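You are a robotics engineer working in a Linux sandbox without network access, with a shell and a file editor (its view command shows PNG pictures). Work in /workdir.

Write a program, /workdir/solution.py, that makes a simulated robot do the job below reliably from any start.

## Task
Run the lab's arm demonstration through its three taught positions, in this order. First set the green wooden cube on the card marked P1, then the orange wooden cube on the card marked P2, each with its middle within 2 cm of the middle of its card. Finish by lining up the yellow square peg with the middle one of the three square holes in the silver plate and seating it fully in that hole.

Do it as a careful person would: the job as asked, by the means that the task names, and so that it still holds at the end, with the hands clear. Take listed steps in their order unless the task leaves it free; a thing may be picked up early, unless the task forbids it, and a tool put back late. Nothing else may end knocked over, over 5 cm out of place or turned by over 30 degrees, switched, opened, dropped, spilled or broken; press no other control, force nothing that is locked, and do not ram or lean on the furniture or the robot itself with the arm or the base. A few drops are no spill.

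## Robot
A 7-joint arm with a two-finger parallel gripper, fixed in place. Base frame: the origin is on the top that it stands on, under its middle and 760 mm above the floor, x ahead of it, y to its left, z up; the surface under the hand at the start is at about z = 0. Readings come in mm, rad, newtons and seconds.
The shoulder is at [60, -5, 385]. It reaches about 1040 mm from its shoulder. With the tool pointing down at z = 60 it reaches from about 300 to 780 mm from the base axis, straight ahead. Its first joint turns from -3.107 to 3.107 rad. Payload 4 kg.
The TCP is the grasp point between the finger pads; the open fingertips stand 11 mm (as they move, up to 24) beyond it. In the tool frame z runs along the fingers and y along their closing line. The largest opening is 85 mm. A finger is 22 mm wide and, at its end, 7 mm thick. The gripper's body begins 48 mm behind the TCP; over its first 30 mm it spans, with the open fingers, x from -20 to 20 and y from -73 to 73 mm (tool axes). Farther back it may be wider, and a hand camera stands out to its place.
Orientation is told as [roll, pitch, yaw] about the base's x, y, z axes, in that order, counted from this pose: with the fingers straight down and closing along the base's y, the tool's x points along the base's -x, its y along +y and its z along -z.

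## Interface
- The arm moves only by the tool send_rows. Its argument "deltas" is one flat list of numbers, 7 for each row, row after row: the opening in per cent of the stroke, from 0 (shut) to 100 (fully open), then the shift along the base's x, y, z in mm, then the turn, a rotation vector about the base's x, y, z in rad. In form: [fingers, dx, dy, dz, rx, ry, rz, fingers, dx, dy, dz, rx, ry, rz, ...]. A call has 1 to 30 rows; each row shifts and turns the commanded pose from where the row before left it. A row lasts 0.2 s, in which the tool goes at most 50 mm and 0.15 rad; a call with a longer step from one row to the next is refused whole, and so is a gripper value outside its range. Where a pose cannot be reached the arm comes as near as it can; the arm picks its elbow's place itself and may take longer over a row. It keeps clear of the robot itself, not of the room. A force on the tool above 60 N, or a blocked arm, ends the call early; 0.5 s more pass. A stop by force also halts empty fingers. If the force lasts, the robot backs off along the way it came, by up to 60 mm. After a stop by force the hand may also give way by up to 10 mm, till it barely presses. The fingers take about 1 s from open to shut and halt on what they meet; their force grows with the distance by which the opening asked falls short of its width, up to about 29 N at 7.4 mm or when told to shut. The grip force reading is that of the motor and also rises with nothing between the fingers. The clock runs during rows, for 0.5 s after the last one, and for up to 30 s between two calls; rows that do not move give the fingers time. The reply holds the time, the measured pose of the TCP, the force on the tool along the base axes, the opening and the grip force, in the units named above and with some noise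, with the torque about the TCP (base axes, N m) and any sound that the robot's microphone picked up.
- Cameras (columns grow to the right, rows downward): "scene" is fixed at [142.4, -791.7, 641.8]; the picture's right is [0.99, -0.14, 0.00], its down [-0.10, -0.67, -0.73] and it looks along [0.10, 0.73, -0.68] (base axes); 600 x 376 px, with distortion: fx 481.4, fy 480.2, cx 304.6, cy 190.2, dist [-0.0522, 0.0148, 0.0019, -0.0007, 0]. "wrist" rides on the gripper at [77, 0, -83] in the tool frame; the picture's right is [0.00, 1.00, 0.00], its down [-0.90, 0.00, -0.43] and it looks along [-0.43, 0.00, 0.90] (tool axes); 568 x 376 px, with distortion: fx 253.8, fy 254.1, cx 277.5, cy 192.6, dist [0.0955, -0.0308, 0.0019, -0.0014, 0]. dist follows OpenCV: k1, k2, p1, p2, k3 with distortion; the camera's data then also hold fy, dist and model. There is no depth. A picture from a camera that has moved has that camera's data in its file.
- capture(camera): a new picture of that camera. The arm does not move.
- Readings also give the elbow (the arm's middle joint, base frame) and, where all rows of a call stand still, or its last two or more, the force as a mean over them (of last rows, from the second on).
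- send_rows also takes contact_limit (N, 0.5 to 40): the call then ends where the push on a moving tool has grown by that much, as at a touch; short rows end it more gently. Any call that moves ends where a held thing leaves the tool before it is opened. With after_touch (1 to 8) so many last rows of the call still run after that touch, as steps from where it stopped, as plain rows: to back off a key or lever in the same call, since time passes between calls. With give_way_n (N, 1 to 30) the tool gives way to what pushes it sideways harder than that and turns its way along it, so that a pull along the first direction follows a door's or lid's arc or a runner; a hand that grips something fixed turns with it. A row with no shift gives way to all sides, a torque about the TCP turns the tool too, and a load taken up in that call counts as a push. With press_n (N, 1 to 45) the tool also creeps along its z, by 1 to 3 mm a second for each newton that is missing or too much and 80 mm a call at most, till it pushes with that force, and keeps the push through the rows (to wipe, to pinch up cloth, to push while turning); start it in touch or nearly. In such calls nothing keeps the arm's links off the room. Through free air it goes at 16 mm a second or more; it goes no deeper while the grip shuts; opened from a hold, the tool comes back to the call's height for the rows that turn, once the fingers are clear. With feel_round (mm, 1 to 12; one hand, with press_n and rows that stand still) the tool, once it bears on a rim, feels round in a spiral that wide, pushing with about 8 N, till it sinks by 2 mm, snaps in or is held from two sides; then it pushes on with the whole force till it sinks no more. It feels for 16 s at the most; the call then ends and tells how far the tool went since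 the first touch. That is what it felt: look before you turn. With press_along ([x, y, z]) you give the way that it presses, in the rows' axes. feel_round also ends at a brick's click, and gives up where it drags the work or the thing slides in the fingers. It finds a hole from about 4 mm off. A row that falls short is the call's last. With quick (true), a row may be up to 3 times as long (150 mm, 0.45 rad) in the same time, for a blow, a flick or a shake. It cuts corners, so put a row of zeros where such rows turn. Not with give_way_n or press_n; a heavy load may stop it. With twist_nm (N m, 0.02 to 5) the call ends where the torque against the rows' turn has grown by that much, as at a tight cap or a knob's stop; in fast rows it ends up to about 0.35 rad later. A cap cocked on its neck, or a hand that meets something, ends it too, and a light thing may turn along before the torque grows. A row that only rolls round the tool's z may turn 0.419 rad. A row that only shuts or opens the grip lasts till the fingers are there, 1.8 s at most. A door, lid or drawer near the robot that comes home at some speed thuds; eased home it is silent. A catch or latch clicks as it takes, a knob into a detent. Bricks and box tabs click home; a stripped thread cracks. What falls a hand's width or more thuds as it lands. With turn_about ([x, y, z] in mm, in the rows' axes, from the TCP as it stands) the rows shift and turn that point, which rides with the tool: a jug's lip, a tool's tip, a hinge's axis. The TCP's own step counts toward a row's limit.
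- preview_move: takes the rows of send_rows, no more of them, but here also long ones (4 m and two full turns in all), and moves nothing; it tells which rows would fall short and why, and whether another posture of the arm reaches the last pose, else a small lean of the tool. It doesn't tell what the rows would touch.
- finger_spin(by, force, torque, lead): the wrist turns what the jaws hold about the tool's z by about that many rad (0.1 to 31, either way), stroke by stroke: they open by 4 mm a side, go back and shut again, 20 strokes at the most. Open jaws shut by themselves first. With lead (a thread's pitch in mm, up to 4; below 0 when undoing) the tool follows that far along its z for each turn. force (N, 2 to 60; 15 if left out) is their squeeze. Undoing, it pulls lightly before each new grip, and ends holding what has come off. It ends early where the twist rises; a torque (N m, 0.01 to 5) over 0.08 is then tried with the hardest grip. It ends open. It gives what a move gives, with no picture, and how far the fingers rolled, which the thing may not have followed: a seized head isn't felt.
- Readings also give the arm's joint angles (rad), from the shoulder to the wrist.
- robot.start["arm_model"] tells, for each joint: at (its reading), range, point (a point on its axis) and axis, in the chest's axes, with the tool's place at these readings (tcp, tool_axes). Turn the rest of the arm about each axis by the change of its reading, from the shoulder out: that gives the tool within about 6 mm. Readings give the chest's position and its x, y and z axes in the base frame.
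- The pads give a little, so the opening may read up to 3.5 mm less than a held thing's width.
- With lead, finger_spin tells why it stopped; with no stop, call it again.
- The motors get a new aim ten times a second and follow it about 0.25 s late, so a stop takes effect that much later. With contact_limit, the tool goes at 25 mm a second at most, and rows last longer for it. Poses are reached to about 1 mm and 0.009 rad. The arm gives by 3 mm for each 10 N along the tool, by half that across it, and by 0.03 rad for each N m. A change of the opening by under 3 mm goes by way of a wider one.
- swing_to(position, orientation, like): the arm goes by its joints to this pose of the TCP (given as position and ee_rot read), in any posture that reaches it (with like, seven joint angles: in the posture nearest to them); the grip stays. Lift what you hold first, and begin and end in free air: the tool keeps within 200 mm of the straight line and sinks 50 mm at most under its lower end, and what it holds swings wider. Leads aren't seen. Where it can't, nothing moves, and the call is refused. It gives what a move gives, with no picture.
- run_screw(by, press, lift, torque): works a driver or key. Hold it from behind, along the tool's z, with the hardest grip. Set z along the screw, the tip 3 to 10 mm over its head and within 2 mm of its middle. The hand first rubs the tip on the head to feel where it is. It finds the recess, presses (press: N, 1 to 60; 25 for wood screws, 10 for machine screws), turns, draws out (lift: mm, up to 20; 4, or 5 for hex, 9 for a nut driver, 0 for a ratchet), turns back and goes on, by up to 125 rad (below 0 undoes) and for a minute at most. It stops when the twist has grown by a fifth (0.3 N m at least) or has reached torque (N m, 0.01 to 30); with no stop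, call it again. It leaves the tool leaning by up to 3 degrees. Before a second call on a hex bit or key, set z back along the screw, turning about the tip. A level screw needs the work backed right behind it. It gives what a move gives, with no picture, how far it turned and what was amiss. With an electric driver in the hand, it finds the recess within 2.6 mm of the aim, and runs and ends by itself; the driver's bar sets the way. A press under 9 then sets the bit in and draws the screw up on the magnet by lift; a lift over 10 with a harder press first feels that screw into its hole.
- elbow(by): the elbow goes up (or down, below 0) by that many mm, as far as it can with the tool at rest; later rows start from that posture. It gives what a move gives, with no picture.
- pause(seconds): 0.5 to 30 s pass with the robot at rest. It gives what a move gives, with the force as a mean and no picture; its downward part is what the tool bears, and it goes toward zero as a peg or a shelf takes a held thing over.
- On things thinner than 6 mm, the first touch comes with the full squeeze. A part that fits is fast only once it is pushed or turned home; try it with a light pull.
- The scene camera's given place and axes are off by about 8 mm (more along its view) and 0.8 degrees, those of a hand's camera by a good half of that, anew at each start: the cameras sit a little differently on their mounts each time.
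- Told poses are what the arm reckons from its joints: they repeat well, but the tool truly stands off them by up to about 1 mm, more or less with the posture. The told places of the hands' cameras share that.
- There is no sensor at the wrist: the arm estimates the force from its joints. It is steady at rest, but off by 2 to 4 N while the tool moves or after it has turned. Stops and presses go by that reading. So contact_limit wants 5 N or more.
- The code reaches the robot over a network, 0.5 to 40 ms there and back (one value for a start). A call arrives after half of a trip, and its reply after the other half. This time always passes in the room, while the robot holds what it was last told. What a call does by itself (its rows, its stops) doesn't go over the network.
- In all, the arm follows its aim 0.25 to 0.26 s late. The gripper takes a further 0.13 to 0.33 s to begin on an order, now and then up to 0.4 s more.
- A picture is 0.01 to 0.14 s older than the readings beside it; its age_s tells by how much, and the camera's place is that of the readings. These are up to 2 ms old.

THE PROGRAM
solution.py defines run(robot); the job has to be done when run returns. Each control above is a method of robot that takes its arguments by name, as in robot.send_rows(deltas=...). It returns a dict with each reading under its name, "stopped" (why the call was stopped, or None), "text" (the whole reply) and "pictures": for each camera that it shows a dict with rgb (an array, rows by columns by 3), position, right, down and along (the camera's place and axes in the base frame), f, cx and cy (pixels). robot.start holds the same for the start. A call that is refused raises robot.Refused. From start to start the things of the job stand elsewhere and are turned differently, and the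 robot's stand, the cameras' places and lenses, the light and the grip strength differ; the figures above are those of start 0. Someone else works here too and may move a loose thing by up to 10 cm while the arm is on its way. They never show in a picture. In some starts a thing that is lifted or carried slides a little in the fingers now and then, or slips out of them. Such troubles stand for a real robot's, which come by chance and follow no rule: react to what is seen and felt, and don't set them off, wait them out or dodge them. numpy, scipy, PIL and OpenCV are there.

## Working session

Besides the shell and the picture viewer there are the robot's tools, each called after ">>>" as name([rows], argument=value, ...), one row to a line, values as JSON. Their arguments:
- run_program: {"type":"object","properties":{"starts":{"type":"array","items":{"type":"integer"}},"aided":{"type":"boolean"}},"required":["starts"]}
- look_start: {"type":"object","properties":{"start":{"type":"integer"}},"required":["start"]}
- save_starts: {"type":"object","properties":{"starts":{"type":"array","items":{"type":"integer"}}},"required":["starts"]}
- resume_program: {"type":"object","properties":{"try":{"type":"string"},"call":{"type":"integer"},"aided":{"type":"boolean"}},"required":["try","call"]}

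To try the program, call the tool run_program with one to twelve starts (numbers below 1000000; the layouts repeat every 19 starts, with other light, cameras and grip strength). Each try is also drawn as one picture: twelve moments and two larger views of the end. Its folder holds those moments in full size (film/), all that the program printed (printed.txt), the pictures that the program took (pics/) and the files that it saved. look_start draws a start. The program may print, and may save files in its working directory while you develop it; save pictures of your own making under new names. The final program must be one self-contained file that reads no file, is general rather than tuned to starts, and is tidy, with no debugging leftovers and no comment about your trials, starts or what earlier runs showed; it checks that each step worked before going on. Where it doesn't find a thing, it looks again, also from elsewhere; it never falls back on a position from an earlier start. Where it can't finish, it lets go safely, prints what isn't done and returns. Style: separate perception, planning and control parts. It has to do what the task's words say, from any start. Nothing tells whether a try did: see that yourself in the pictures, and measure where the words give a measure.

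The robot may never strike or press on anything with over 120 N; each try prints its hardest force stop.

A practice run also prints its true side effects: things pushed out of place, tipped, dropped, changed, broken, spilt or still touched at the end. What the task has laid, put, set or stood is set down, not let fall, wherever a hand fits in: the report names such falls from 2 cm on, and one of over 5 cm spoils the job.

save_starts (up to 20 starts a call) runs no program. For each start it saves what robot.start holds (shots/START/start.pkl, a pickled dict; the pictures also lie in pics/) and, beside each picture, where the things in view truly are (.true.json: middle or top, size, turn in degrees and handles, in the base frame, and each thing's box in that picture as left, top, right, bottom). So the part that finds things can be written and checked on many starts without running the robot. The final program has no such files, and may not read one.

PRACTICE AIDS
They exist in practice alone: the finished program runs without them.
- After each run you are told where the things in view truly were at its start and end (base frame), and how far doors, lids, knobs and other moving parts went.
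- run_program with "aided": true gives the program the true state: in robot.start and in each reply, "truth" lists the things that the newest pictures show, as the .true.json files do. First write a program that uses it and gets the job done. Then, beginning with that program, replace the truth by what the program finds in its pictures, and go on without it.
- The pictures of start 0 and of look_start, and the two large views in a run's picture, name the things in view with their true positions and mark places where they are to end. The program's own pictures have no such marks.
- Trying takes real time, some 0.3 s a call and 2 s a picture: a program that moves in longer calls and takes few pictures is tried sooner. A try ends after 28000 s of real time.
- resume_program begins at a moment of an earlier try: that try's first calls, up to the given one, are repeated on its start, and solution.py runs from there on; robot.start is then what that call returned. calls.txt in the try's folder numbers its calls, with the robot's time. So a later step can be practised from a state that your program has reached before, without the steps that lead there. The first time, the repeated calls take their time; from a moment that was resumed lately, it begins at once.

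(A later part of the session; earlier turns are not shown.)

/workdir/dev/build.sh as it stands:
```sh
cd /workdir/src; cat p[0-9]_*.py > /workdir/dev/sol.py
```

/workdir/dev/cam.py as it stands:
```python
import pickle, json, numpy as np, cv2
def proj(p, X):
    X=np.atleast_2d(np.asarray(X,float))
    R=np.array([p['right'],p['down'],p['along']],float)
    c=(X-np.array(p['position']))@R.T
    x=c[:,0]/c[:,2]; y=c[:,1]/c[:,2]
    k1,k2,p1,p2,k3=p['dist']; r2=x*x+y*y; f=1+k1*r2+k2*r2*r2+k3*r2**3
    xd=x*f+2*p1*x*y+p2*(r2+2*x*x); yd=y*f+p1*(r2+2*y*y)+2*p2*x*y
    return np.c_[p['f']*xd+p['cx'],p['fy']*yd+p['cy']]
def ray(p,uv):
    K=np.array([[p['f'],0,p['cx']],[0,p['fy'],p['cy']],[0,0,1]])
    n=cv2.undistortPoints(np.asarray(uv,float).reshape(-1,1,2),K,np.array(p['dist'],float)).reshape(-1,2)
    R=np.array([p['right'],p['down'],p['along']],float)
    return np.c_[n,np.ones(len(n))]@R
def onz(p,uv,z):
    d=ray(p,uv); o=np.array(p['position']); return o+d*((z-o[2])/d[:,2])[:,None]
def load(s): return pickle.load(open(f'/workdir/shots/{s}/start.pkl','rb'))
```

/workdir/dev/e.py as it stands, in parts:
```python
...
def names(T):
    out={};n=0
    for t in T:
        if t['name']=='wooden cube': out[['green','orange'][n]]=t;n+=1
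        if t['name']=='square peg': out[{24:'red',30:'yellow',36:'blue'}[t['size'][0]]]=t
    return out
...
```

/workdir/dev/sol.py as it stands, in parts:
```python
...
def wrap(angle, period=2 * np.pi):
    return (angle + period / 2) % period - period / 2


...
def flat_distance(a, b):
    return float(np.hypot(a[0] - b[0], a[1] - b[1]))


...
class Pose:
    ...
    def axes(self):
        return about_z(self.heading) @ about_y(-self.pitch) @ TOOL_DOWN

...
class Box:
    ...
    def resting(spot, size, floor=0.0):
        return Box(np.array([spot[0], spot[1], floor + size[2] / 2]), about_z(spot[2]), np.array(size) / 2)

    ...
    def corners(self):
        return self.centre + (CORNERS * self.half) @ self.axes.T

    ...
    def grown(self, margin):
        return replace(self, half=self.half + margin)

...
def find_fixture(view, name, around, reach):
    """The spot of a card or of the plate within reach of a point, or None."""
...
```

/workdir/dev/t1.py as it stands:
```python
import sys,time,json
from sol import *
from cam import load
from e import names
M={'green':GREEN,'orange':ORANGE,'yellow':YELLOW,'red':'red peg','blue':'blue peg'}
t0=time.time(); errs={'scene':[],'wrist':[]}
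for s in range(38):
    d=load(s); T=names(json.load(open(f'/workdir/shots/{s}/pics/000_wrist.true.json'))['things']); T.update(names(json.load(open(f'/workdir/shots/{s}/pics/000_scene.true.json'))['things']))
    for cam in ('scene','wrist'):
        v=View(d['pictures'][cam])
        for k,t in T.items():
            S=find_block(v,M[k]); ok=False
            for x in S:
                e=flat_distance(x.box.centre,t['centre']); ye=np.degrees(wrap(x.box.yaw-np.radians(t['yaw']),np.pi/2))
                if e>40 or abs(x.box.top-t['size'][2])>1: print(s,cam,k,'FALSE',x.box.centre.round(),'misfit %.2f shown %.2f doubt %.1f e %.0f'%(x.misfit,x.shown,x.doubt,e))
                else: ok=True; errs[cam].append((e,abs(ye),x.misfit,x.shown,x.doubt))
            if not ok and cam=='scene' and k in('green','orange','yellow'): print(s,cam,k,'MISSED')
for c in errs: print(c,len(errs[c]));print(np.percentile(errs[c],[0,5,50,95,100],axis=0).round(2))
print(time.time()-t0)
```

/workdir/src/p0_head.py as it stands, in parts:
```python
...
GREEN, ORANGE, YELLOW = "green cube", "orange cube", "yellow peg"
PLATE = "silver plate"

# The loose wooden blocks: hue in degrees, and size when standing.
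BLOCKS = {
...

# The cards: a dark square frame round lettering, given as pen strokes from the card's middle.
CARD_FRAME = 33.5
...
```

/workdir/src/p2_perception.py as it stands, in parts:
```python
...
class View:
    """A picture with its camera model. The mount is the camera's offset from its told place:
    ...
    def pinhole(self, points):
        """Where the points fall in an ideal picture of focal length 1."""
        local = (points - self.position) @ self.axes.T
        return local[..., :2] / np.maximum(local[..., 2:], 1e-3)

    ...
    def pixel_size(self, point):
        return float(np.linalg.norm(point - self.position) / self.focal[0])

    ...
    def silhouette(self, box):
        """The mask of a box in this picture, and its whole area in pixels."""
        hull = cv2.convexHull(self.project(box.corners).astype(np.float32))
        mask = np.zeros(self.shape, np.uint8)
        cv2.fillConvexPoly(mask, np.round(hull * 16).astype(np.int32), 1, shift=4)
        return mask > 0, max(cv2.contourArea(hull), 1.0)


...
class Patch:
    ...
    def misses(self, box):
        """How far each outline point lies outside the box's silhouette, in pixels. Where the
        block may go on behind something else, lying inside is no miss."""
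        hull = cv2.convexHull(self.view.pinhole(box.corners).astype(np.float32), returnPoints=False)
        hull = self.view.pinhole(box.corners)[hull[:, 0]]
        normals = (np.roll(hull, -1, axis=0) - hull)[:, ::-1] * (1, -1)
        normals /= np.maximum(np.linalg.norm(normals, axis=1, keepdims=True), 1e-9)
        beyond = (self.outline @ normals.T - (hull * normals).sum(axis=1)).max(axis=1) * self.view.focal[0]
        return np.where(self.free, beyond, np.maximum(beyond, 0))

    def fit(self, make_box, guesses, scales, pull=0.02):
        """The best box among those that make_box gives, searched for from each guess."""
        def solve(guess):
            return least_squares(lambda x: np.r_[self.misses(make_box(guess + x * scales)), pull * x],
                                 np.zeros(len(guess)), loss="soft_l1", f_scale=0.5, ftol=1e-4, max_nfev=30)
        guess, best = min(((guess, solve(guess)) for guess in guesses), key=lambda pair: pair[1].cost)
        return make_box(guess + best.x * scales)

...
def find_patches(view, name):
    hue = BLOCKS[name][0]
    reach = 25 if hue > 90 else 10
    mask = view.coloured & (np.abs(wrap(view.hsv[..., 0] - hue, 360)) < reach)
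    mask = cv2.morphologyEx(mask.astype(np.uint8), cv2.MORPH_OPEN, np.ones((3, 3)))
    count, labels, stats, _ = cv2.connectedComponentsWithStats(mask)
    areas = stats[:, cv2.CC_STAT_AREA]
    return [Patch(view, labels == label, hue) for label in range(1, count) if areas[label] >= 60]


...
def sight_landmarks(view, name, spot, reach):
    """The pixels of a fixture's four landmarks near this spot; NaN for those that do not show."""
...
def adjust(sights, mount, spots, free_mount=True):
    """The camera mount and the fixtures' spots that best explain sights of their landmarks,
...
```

View /workdir/dev/o.png

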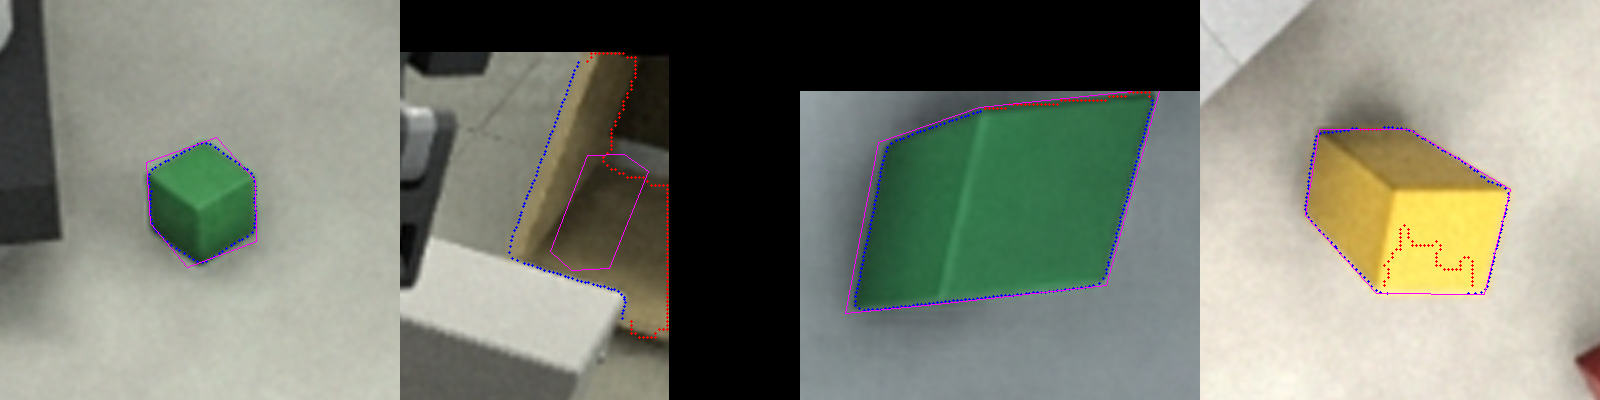

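```bash
cd /workdir/src; python3 - <<'E'
s=open('p0_head.py').read()
a=s.index('# The loose wooden'); b=s.index('# The cards:')
s=s[:a]+'''# The loose wooden blocks: the range of hue in degrees, and the size when standing.
BLOCKS = {
    GREEN: ((110, 160), (40, 40, 40)),
    ORANGE: ((13, 34), (40, 40, 40)),
    YELLOW: ((34, 66), (30, 30, 75)),
    "red peg": ((-15, 12), (24, 24, 75)),
    "blue peg": ((200, 245), (36, 36, 75)),
}
EDGE_ROUNDING = 2.0

'''+s[b:]
open('p0_head.py','w').write(s)
s=open('p2_perception.py').read()
s=s.replace('''    hue = BLOCKS[name][0]
    reach = 25 if hue > 90 else 10
''','''    low, high = BLOCKS[name][0]
    hue, reach = (high + low) / 2, (high - low) / 2
''')
a=s.index("        hull = cv2.convexHull(self.view.pinhole(box.corners).astype"); b=s.index("        return np.where(self.free, beyond")
s=s[:a]+'''        corners = self.view.pinhole(box.grown(-EDGE_ROUNDING).corners)
        order = cv2.convexHull(corners.astype(np.float32), returnPoints=False)[:, 0]
        hull = corners[order]
        sides = np.roll(hull, -1, axis=0) - hull
        lengths = np.maximum(np.linalg.norm(sides, axis=1), 1e-9)
        offsets = self.outline[:, None] - hull
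        across = (offsets[..., 0] * sides[:, 1] - offsets[..., 1] * sides[:, 0]) / lengths
        along = np.clip((offsets * sides).sum(axis=2) / lengths ** 2, 0, 1)
        outside = np.linalg.norm(offsets - along[..., None] * sides, axis=2).min(axis=1)
        depth = (box.centre - self.view.position) @ self.view.axes[2]
        beyond = np.where(across.max(axis=1) > 0, outside, across.max(axis=1)) - EDGE_ROUNDING / max(depth, 1)
        beyond *= self.view.focal[0]
'''+s[b:]
open('p2_perception.py','w').write(s)
E
sh ../dev/build.sh; cd ../dev; cat > t3.py <<'E'
import pickle,time,sol
from sol import *
from e import names
M={'green':GREEN,'orange':ORANGE,'yellow':YELLOW,'red':'red peg','blue':'blue peg'}
D={s:pickle.load(open(f'/workdir/runs/008_start{s}/data.pkl','rb')) for s in (0,2,14,15,9,17)}
TR={'P1':np.array([74.25,-265.17,-np.pi/4]),'P2':np.array([144.96,-335.88,-np.pi/4]),PLATE:np.array([282.84,-424.26,-np.pi/4])}
def calib(pics):
    m=np.zeros(6); spots={k:v+[2,-2,.01] for k,v in TR.items()}
    for reach in (10,4):
        sights=[(p,n,sight_landmarks(View(p,m),n,spots[n],reach)) for p in pics for n in spots]
        sights=[x for x in sights if not np.isnan(x[2]).all()]
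        m,spots=adjust(sights,m,spots)
    return m,spots,sum((~np.isnan(x[2][:,0])).sum() for x in sights)
if __name__=='__main__':
  rows={}
  for s in D:
    pics=[x[2] for x in D[s][1]]
    for sub in ([0,1,2,3,4,5,6,7],[0,4],[0,3],[0,1,4],[0,3,5]):
        m,spots,n=calib([pics[i] for i in sub])
        print(s,sub,n,(m*[1,1,1,1e3,1e3,1e3]).round(1),((spots[PLATE]-TR[PLATE])*[1,1,57.3]).round(2))
        if len(sub)==8: m0=m
    T={}
    for x in D[s][1]:
        tt=x[3]['things'] if isinstance(x[3],dict) else x[3]; T.update(names(tt))
    for p in pics:
        v=View(p,m0)
        for k,t in T.items():
            size=BLOCKS[M[k]][1]; tb=Box.resting([*t['centre'][:2],np.radians(t['yaw'])],size); sil,area=v.silhouette(tb)
            for P in find_patches(v,M[k]):
                if (P.mask&sil).sum()/area>.85 and P.free.mean()>.8 and v.pixel_size(tb.centre)<1.1:
                    out=[]
                    for r in (0,1,2,3,4):
                        sol.EDGE_ROUNDING=r
                        b=P.fit(lambda sp:Box.resting(sp,size),[np.r_[tb.centre[:2],tb.yaw]],np.array([1,1,.03]))
                        mm=P.misses(b)[P.free]; out+=[np.mean(mm),np.mean(abs(mm)),flat_distance(b.centre,tb.centre),abs(np.degrees(wrap(b.yaw-tb.yaw)))]
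                    rows.setdefault(k,[]).append(out)
  for k,v in rows.items(): print(k,len(v)); print(np.mean(v,0).reshape(5,4).round(2))
E
python3 t3.py
```

```text
0 [0, 1, 2, 3, 4, 5, 6, 7] 59 [-0.1  4.2  0.2  4.5 -6.8 -1.6] [0.56 0.57 0.06]
0 [0, 4] 24 [ 0.2  3.9 -0.3  5.9 -5.4 -2.5] [ 0.37  0.41 -0.02]
0 [0, 3] 20 [-0.4  3.9  0.3  5.9 -6.9 -2.7] [0.53 0.59 0.01]
0 [0, 1, 4] 28 [ 0.2  3.4 -0.1  7.4 -5.2 -3.1] [ 0.25  0.41 -0.06]
0 [0, 3, 5] 24 [-0.4  3.9  0.3  6.  -7.  -2.8] [0.53 0.6  0.01]
2 [0, 1, 2, 3, 4, 5, 6, 7] 57 [ -0.5  -1.8   1.3  -5.5 -12.5  -6.5] [-0.54  0.11  0.02]
2 [0, 4] 24 [ -0.2  -2.1   0.7  -3.9 -11.8  -4.8] [-0.18  0.09  0.09]
2 [0, 3] 20 [ -0.4  -2.4   1.1  -3.3 -12.6  -5.3] [-0.33  0.21  0.07]
2 [0, 1, 4] 27 [ -0.6  -1.5   1.3  -6.3 -13.   -4.8] [-0.44  0.21  0.14]
2 [0, 3, 5] 24 [ -0.3  -2.3   1.1  -3.7 -12.3  -5.5] [-0.35  0.18  0.06]
14 [0, 1, 2, 3, 4, 5, 6, 7] 57 [-5.8 -2.3 -1.9 -9.1  0.4 -3. ] [-0.67  0.06  0.01]
14 [0, 4] 24 [-5.8 -2.6 -2.1 -7.6 -0.2 -0.8] [-0.42  0.27  0.14]
14 [0, 3] 20 [-5.7 -2.3 -1.8 -9.7  0.4 -1.1] [-0.57  0.05  0.11]
14 [0, 1, 4] 28 [-5.9 -2.2 -1.9 -9.3  0.2 -2.8] [-0.63  0.1   0.03]
14 [0, 3, 5] 24 [-5.8 -2.7 -2.  -7.8  0.3 -2.8] [-0.52  0.06  0.01]
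15 [0, 1, 2, 3, 4, 5, 6, 7] 56 [-4.9  2.7 10.6  5.4 -6.2 -2.6] [-0.3   0.54  0.08]
15 [0, 4] 24 [-4.7  2.7 10.4  5.8 -5.6 -3.5] [-0.21  0.45  0.02]
15 [0, 3] 20 [-4.5  3.  10.6  3.9 -5.2 -2.5] [-0.23  0.38  0.05]
15 [0, 1, 4] 28 [-5.1  3.4 10.8  3.  -7.9  0.2] [-0.06  0.87  0.25]
15 [0, 3, 5] 24 [-4.6  2.9 10.5  4.2 -5.4 -2.7] [-0.22  0.4   0.04]
9 [0, 1, 2, 3, 4, 5, 6, 7] 53 [-2.3  0.5  1.9  3.8  0.4  0.9] [0.01 1.19 0.07]
9 [0, 4] 24 [-1.9  1.   1.4  3.6  1.4  0.3] [0.48 0.84 0.02]
9 [0, 3] 20 [-1.8  0.9  1.4  3.3  0.9  0.3] [0.19 0.9  0.02]
9 [0, 1, 4] 28 [-3.   1.9  2.2 -0.1 -3.8  7.5] [0.66 1.73 0.51]
9 [0, 3, 5] 24 [-2.1  0.6  1.3  4.1 -0.6  2.1] [0.28 1.08 0.15]
17 [0, 1, 2, 3, 4, 5, 6, 7] 57 [ -3.   -3.2   4.7   3.9 -17.5  13. ] [0.51 0.74 0.13]
17 [0, 4] 24 [ -2.1  -3.8   4.1   6.7 -10.1  -4.5] [-0.64 -1.03 -0.95]
17 [0, 3] 20 [ -2.5  -2.7   5.    5.9 -11.   -5.3] [ 0.08 -0.3  -1.01]
17 [0, 1, 4] 28 [ -3.1  -4.    4.2   7.3 -17.1  10. ] [ 0.27  0.48 -0.04]
17 [0, 3, 5] 24 [ -3.4  -3.2   4.7   5.1 -17.7   8.4] [ 0.37  0.57 -0.13]
yellow 12
[[-0.53  0.57  1.    3.01]
 [-0.23  0.28  0.98  1.43]
 [ 0.12  0.27  1.2   0.7 ]
 [ 0.51  0.59  1.61  1.7 ]
 [ 0.93  1.    2.03  3.47]]
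orange 14
[[-0.76  0.77  0.97  1.36]
 [-0.42  0.44  0.83  0.6 ]
 [-0.04  0.2   0.88  0.24]
 [ 0.36  0.4   1.03  0.32]
 [ 0.78  0.8   1.16  0.74]]
blue 7
[[-0.73  0.8   0.93  1.83]
 [-0.29  0.39  0.84  0.83]
 [ 0.2   0.46  1.1   0.67]
 [ 0.68  0.87  1.46  1.46]
 [ 1.21  1.37  1.92  2.05]]
red 7
[[-0.61  0.73  0.82  8.75]
 [-0.41  0.42  0.71  1.77]
 [ 0.04  0.21  1.02  0.44]
 [ 0.51  0.57  1.51  1.58]
 [ 1.    1.05  2.09  3.23]]
green 3
[[-1.06  1.08  1.32  1.47]
 [-0.69  0.69  0.81  0.84]
 [-0.27  0.3   0.6   0.16]
 [ 0.22  0.28  0.84  0.37]
 [ 0.73  0.74  1.21  0.95]]
```

```bash
cd /workdir/src; sed -i 's/^EDGE_ROUNDING = 2.0/EDGE_ROUNDING = 1.9/' p0_head.py; sh ../dev/build.sh; cd ../dev; sed -i '1a np_=__import__("numpy"); np_.set_printoptions(suppress=True,linewidth=150)' t1.py; python3 t1.py; cat > t4.py <<'E'
import time,json
from sol import *
from cam import load
np.set_printoptions(suppress=True,linewidth=150)
t0=time.time()
for s in range(38):
    d=load(s); T={t['name']:t for t in json.load(open(f'/workdir/shots/{s}/pics/000_scene.true.json'))['things']}
    v=View(d['pictures']['scene']); out=[]
    for n,k in (('P1','first taught point'),('P2','second taught point'),(PLATE,'medium square hole')):
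        sc,spot=find_fixture(v,n,np.array([150.,-200]),500)
        out.append('%s %.2f e%3.0f y%4.0f'%(n[:2],sc,flat_distance(spot,T[k]['top']),np.degrees(wrap(spot[2]+np.pi/4))))
    print(s,' | '.join(out))
print(time.time()-t0)
E
python3 t4.py
```

```text
0 scene blue FALSE [ 512. -277.   18.] misfit 0.48 shown 0.98 doubt 1.9 e 33
6 wrist yellow FALSE [ 404. -363.   15.] misfit 0.60 shown 1.00 doubt 2.2 e 21
9 wrist red FALSE [ 411. -194.   12.] misfit 0.40 shown 0.34 doubt 46.2 e 28
11 scene red FALSE [-228.  184.   12.] misfit 0.72 shown 0.42 doubt 33.8 e 736
12 scene green MISSED
14 scene green MISSED
19 scene orange MISSED
25 scene green MISSED
25 wrist yellow FALSE [ 409. -361.   15.] misfit 0.32 shown 0.58 doubt 11.7 e 26
27 scene yellow FALSE [ 277. -117.   15.] misfit 0.25 shown 0.99 doubt 2.3 e 9
27 scene yellow MISSED
29 scene green MISSED
36 scene green MISSED
scene 157
[[ 0.51  0.04  0.14  0.6   0.98]
 [ 2.27  0.2   0.17  0.83  1.23]
 [12.54  1.95  0.33  0.95  2.29]
 [28.79  7.32  0.64  1.    4.68]
 [34.95 15.28  0.76  1.    9.5 ]]
wrist 97
[[ 0.5   0.    0.14  0.44  0.98]
 [ 1.18  0.06  0.17  0.64  1.3 ]
 [ 5.04  0.92  0.36  0.93  1.99]
 [12.53  6.48  0.64  1.    9.82]
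 [14.95 13.34  0.75  1.   30.42]]
21.211522817611694
0 P1 0.88 e 15 y   0 | P2 0.90 e 14 y   0 | si 0.67 e 12 y   0
1 P1 0.79 e 22 y   0 | P2 0.74 e 98 y   0 | si 0.66 e 27 y   0
2 P1 0.86 e 21 y   0 | P2 0.86 e 20 y   0 | si 0.74 e 17 y   1
3 P1 0.87 e  4 y   0 | P2 0.81 e102 y   0 | si 0.78 e  4 y   0
4 P1 0.90 e 10 y   0 | P2 0.87 e 12 y   0 | si 0.61 e 21 y   0
5 P1 0.85 e107 y   0 | P2 0.91 e  8 y   0 | si 0.70 e 13 y   0
6 P1 0.85 e  1 y   0 | P2 0.81 e100 y   0 | si 0.62 e  5 y   0
7 P1 0.78 e  8 y   0 | P2 0.73 e106 y   0 | si 0.69 e  4 y   1
8 P1 0.86 e 10 y   0 | P2 0.87 e  8 y   0 | si 0.65 e 10 y   0
9 P1 0.82 e 96 y   0 | P2 0.88 e  8 y   0 | si 0.78 e  5 y   0
10 P1 0.88 e 24 y   0 | P2 0.88 e 26 y   0 | si 0.66 e 26 y   0
11 P1 0.79 e 97 y   0 | P2 0.84 e  9 y   0 | si 0.71 e  8 y   0
12 P1 0.86 e  4 y   0 | P2 0.88 e  5 y   0 | si 0.71 e  4 y   0
13 P1 0.90 e 12 y   0 | P2 0.89 e 13 y   0 | si 0.68 e 15 y   0
14 P1 0.84 e 21 y   0 | P2 0.79 e 94 y   0 | si 0.61 e 21 y   0
15 P1 0.91 e 14 y   0 | P2 0.89 e 14 y   0 | si 0.72 e 14 y   0
16 P1 0.80 e 10 y   1 | P2 0.76 e 96 y   1 | si 0.74 e 16 y   1
17 P1 0.83 e  8 y   0 | P2 0.83 e  7 y   0 | si 0.70 e  4 y  -1
18 P1 0.92 e  8 y   0 | P2 0.86 e107 y   0 | si 0.68 e  6 y   0
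19 P1 0.78 e 89 y   0 | P2 0.83 e 12 y   0 | si 0.58 e 12 y   0
20 P1 0.93 e  9 y   0 | P2 0.95 e  9 y   0 | si 0.71 e  4 y   0
21 P1 0.92 e 15 y   0 | P2 0.90 e 16 y   0 | si 0.70 e 12 y   0
22 P1 0.83 e  6 y   0 | P2 0.84 e  7 y   0 | si 0.63 e  7 y   0
23 P1 0.87 e 16 y   0 | P2 0.83 e108 y   0 | si 0.73 e 16 y   0
24 P1 0.83 e114 y   0 | P2 0.90 e 19 y   0 | si 0.78 e 23 y   0
25 P1 0.82 e 19 y   0 | P2 0.82 e 16 y   0 | si 0.61 e 18 y   0
26 P1 0.86 e123 y  -1 | P2 0.92 e 25 y  -1 | si 0.57 e 30 y  -1
27 P1 0.79 e 19 y   0 | P2 0.76 e 19 y   0 | si 0.53 e 18 y   0
28 P1 0.80 e 31 y   0 | P2 0.84 e 28 y   0 | si 0.67 e 27 y   1
29 P1 0.84 e 17 y   0 | P2 0.87 e 15 y   0 | si 0.63 e 18 y   0
30 P1 0.89 e  2 y   0 | P2 0.91 e  4 y   0 | si 0.67 e 11 y   0
31 P1 0.90 e 17 y   0 | P2 0.92 e 17 y   0 | si 0.69 e 18 y   0
32 P1 0.86 e  2 y   0 | P2 0.88 e  2 y   0 | si 0.78 e  3 y   0
33 P1 0.94 e  4 y   0 | P2 0.90 e  3 y   0 | si 0.69 e  3 y   0
34 P1 0.88 e 26 y   0 | P2 0.91 e 25 y   0 | si 0.74 e 27 y   1
35 P1 0.90 e 24 y   1 | P2 0.91 e 22 y   1 | si 0.75 e 20 y   1
36 P1 0.79 e 22 y   0 | P2 0.81 e 19 y   0 | si 0.57 e 18 y   0
37 P1 0.81 e  8 y   0 | P2 0.81 e  8 y   0 | si 0.62 e 13 y   0
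247.9280252456665
```

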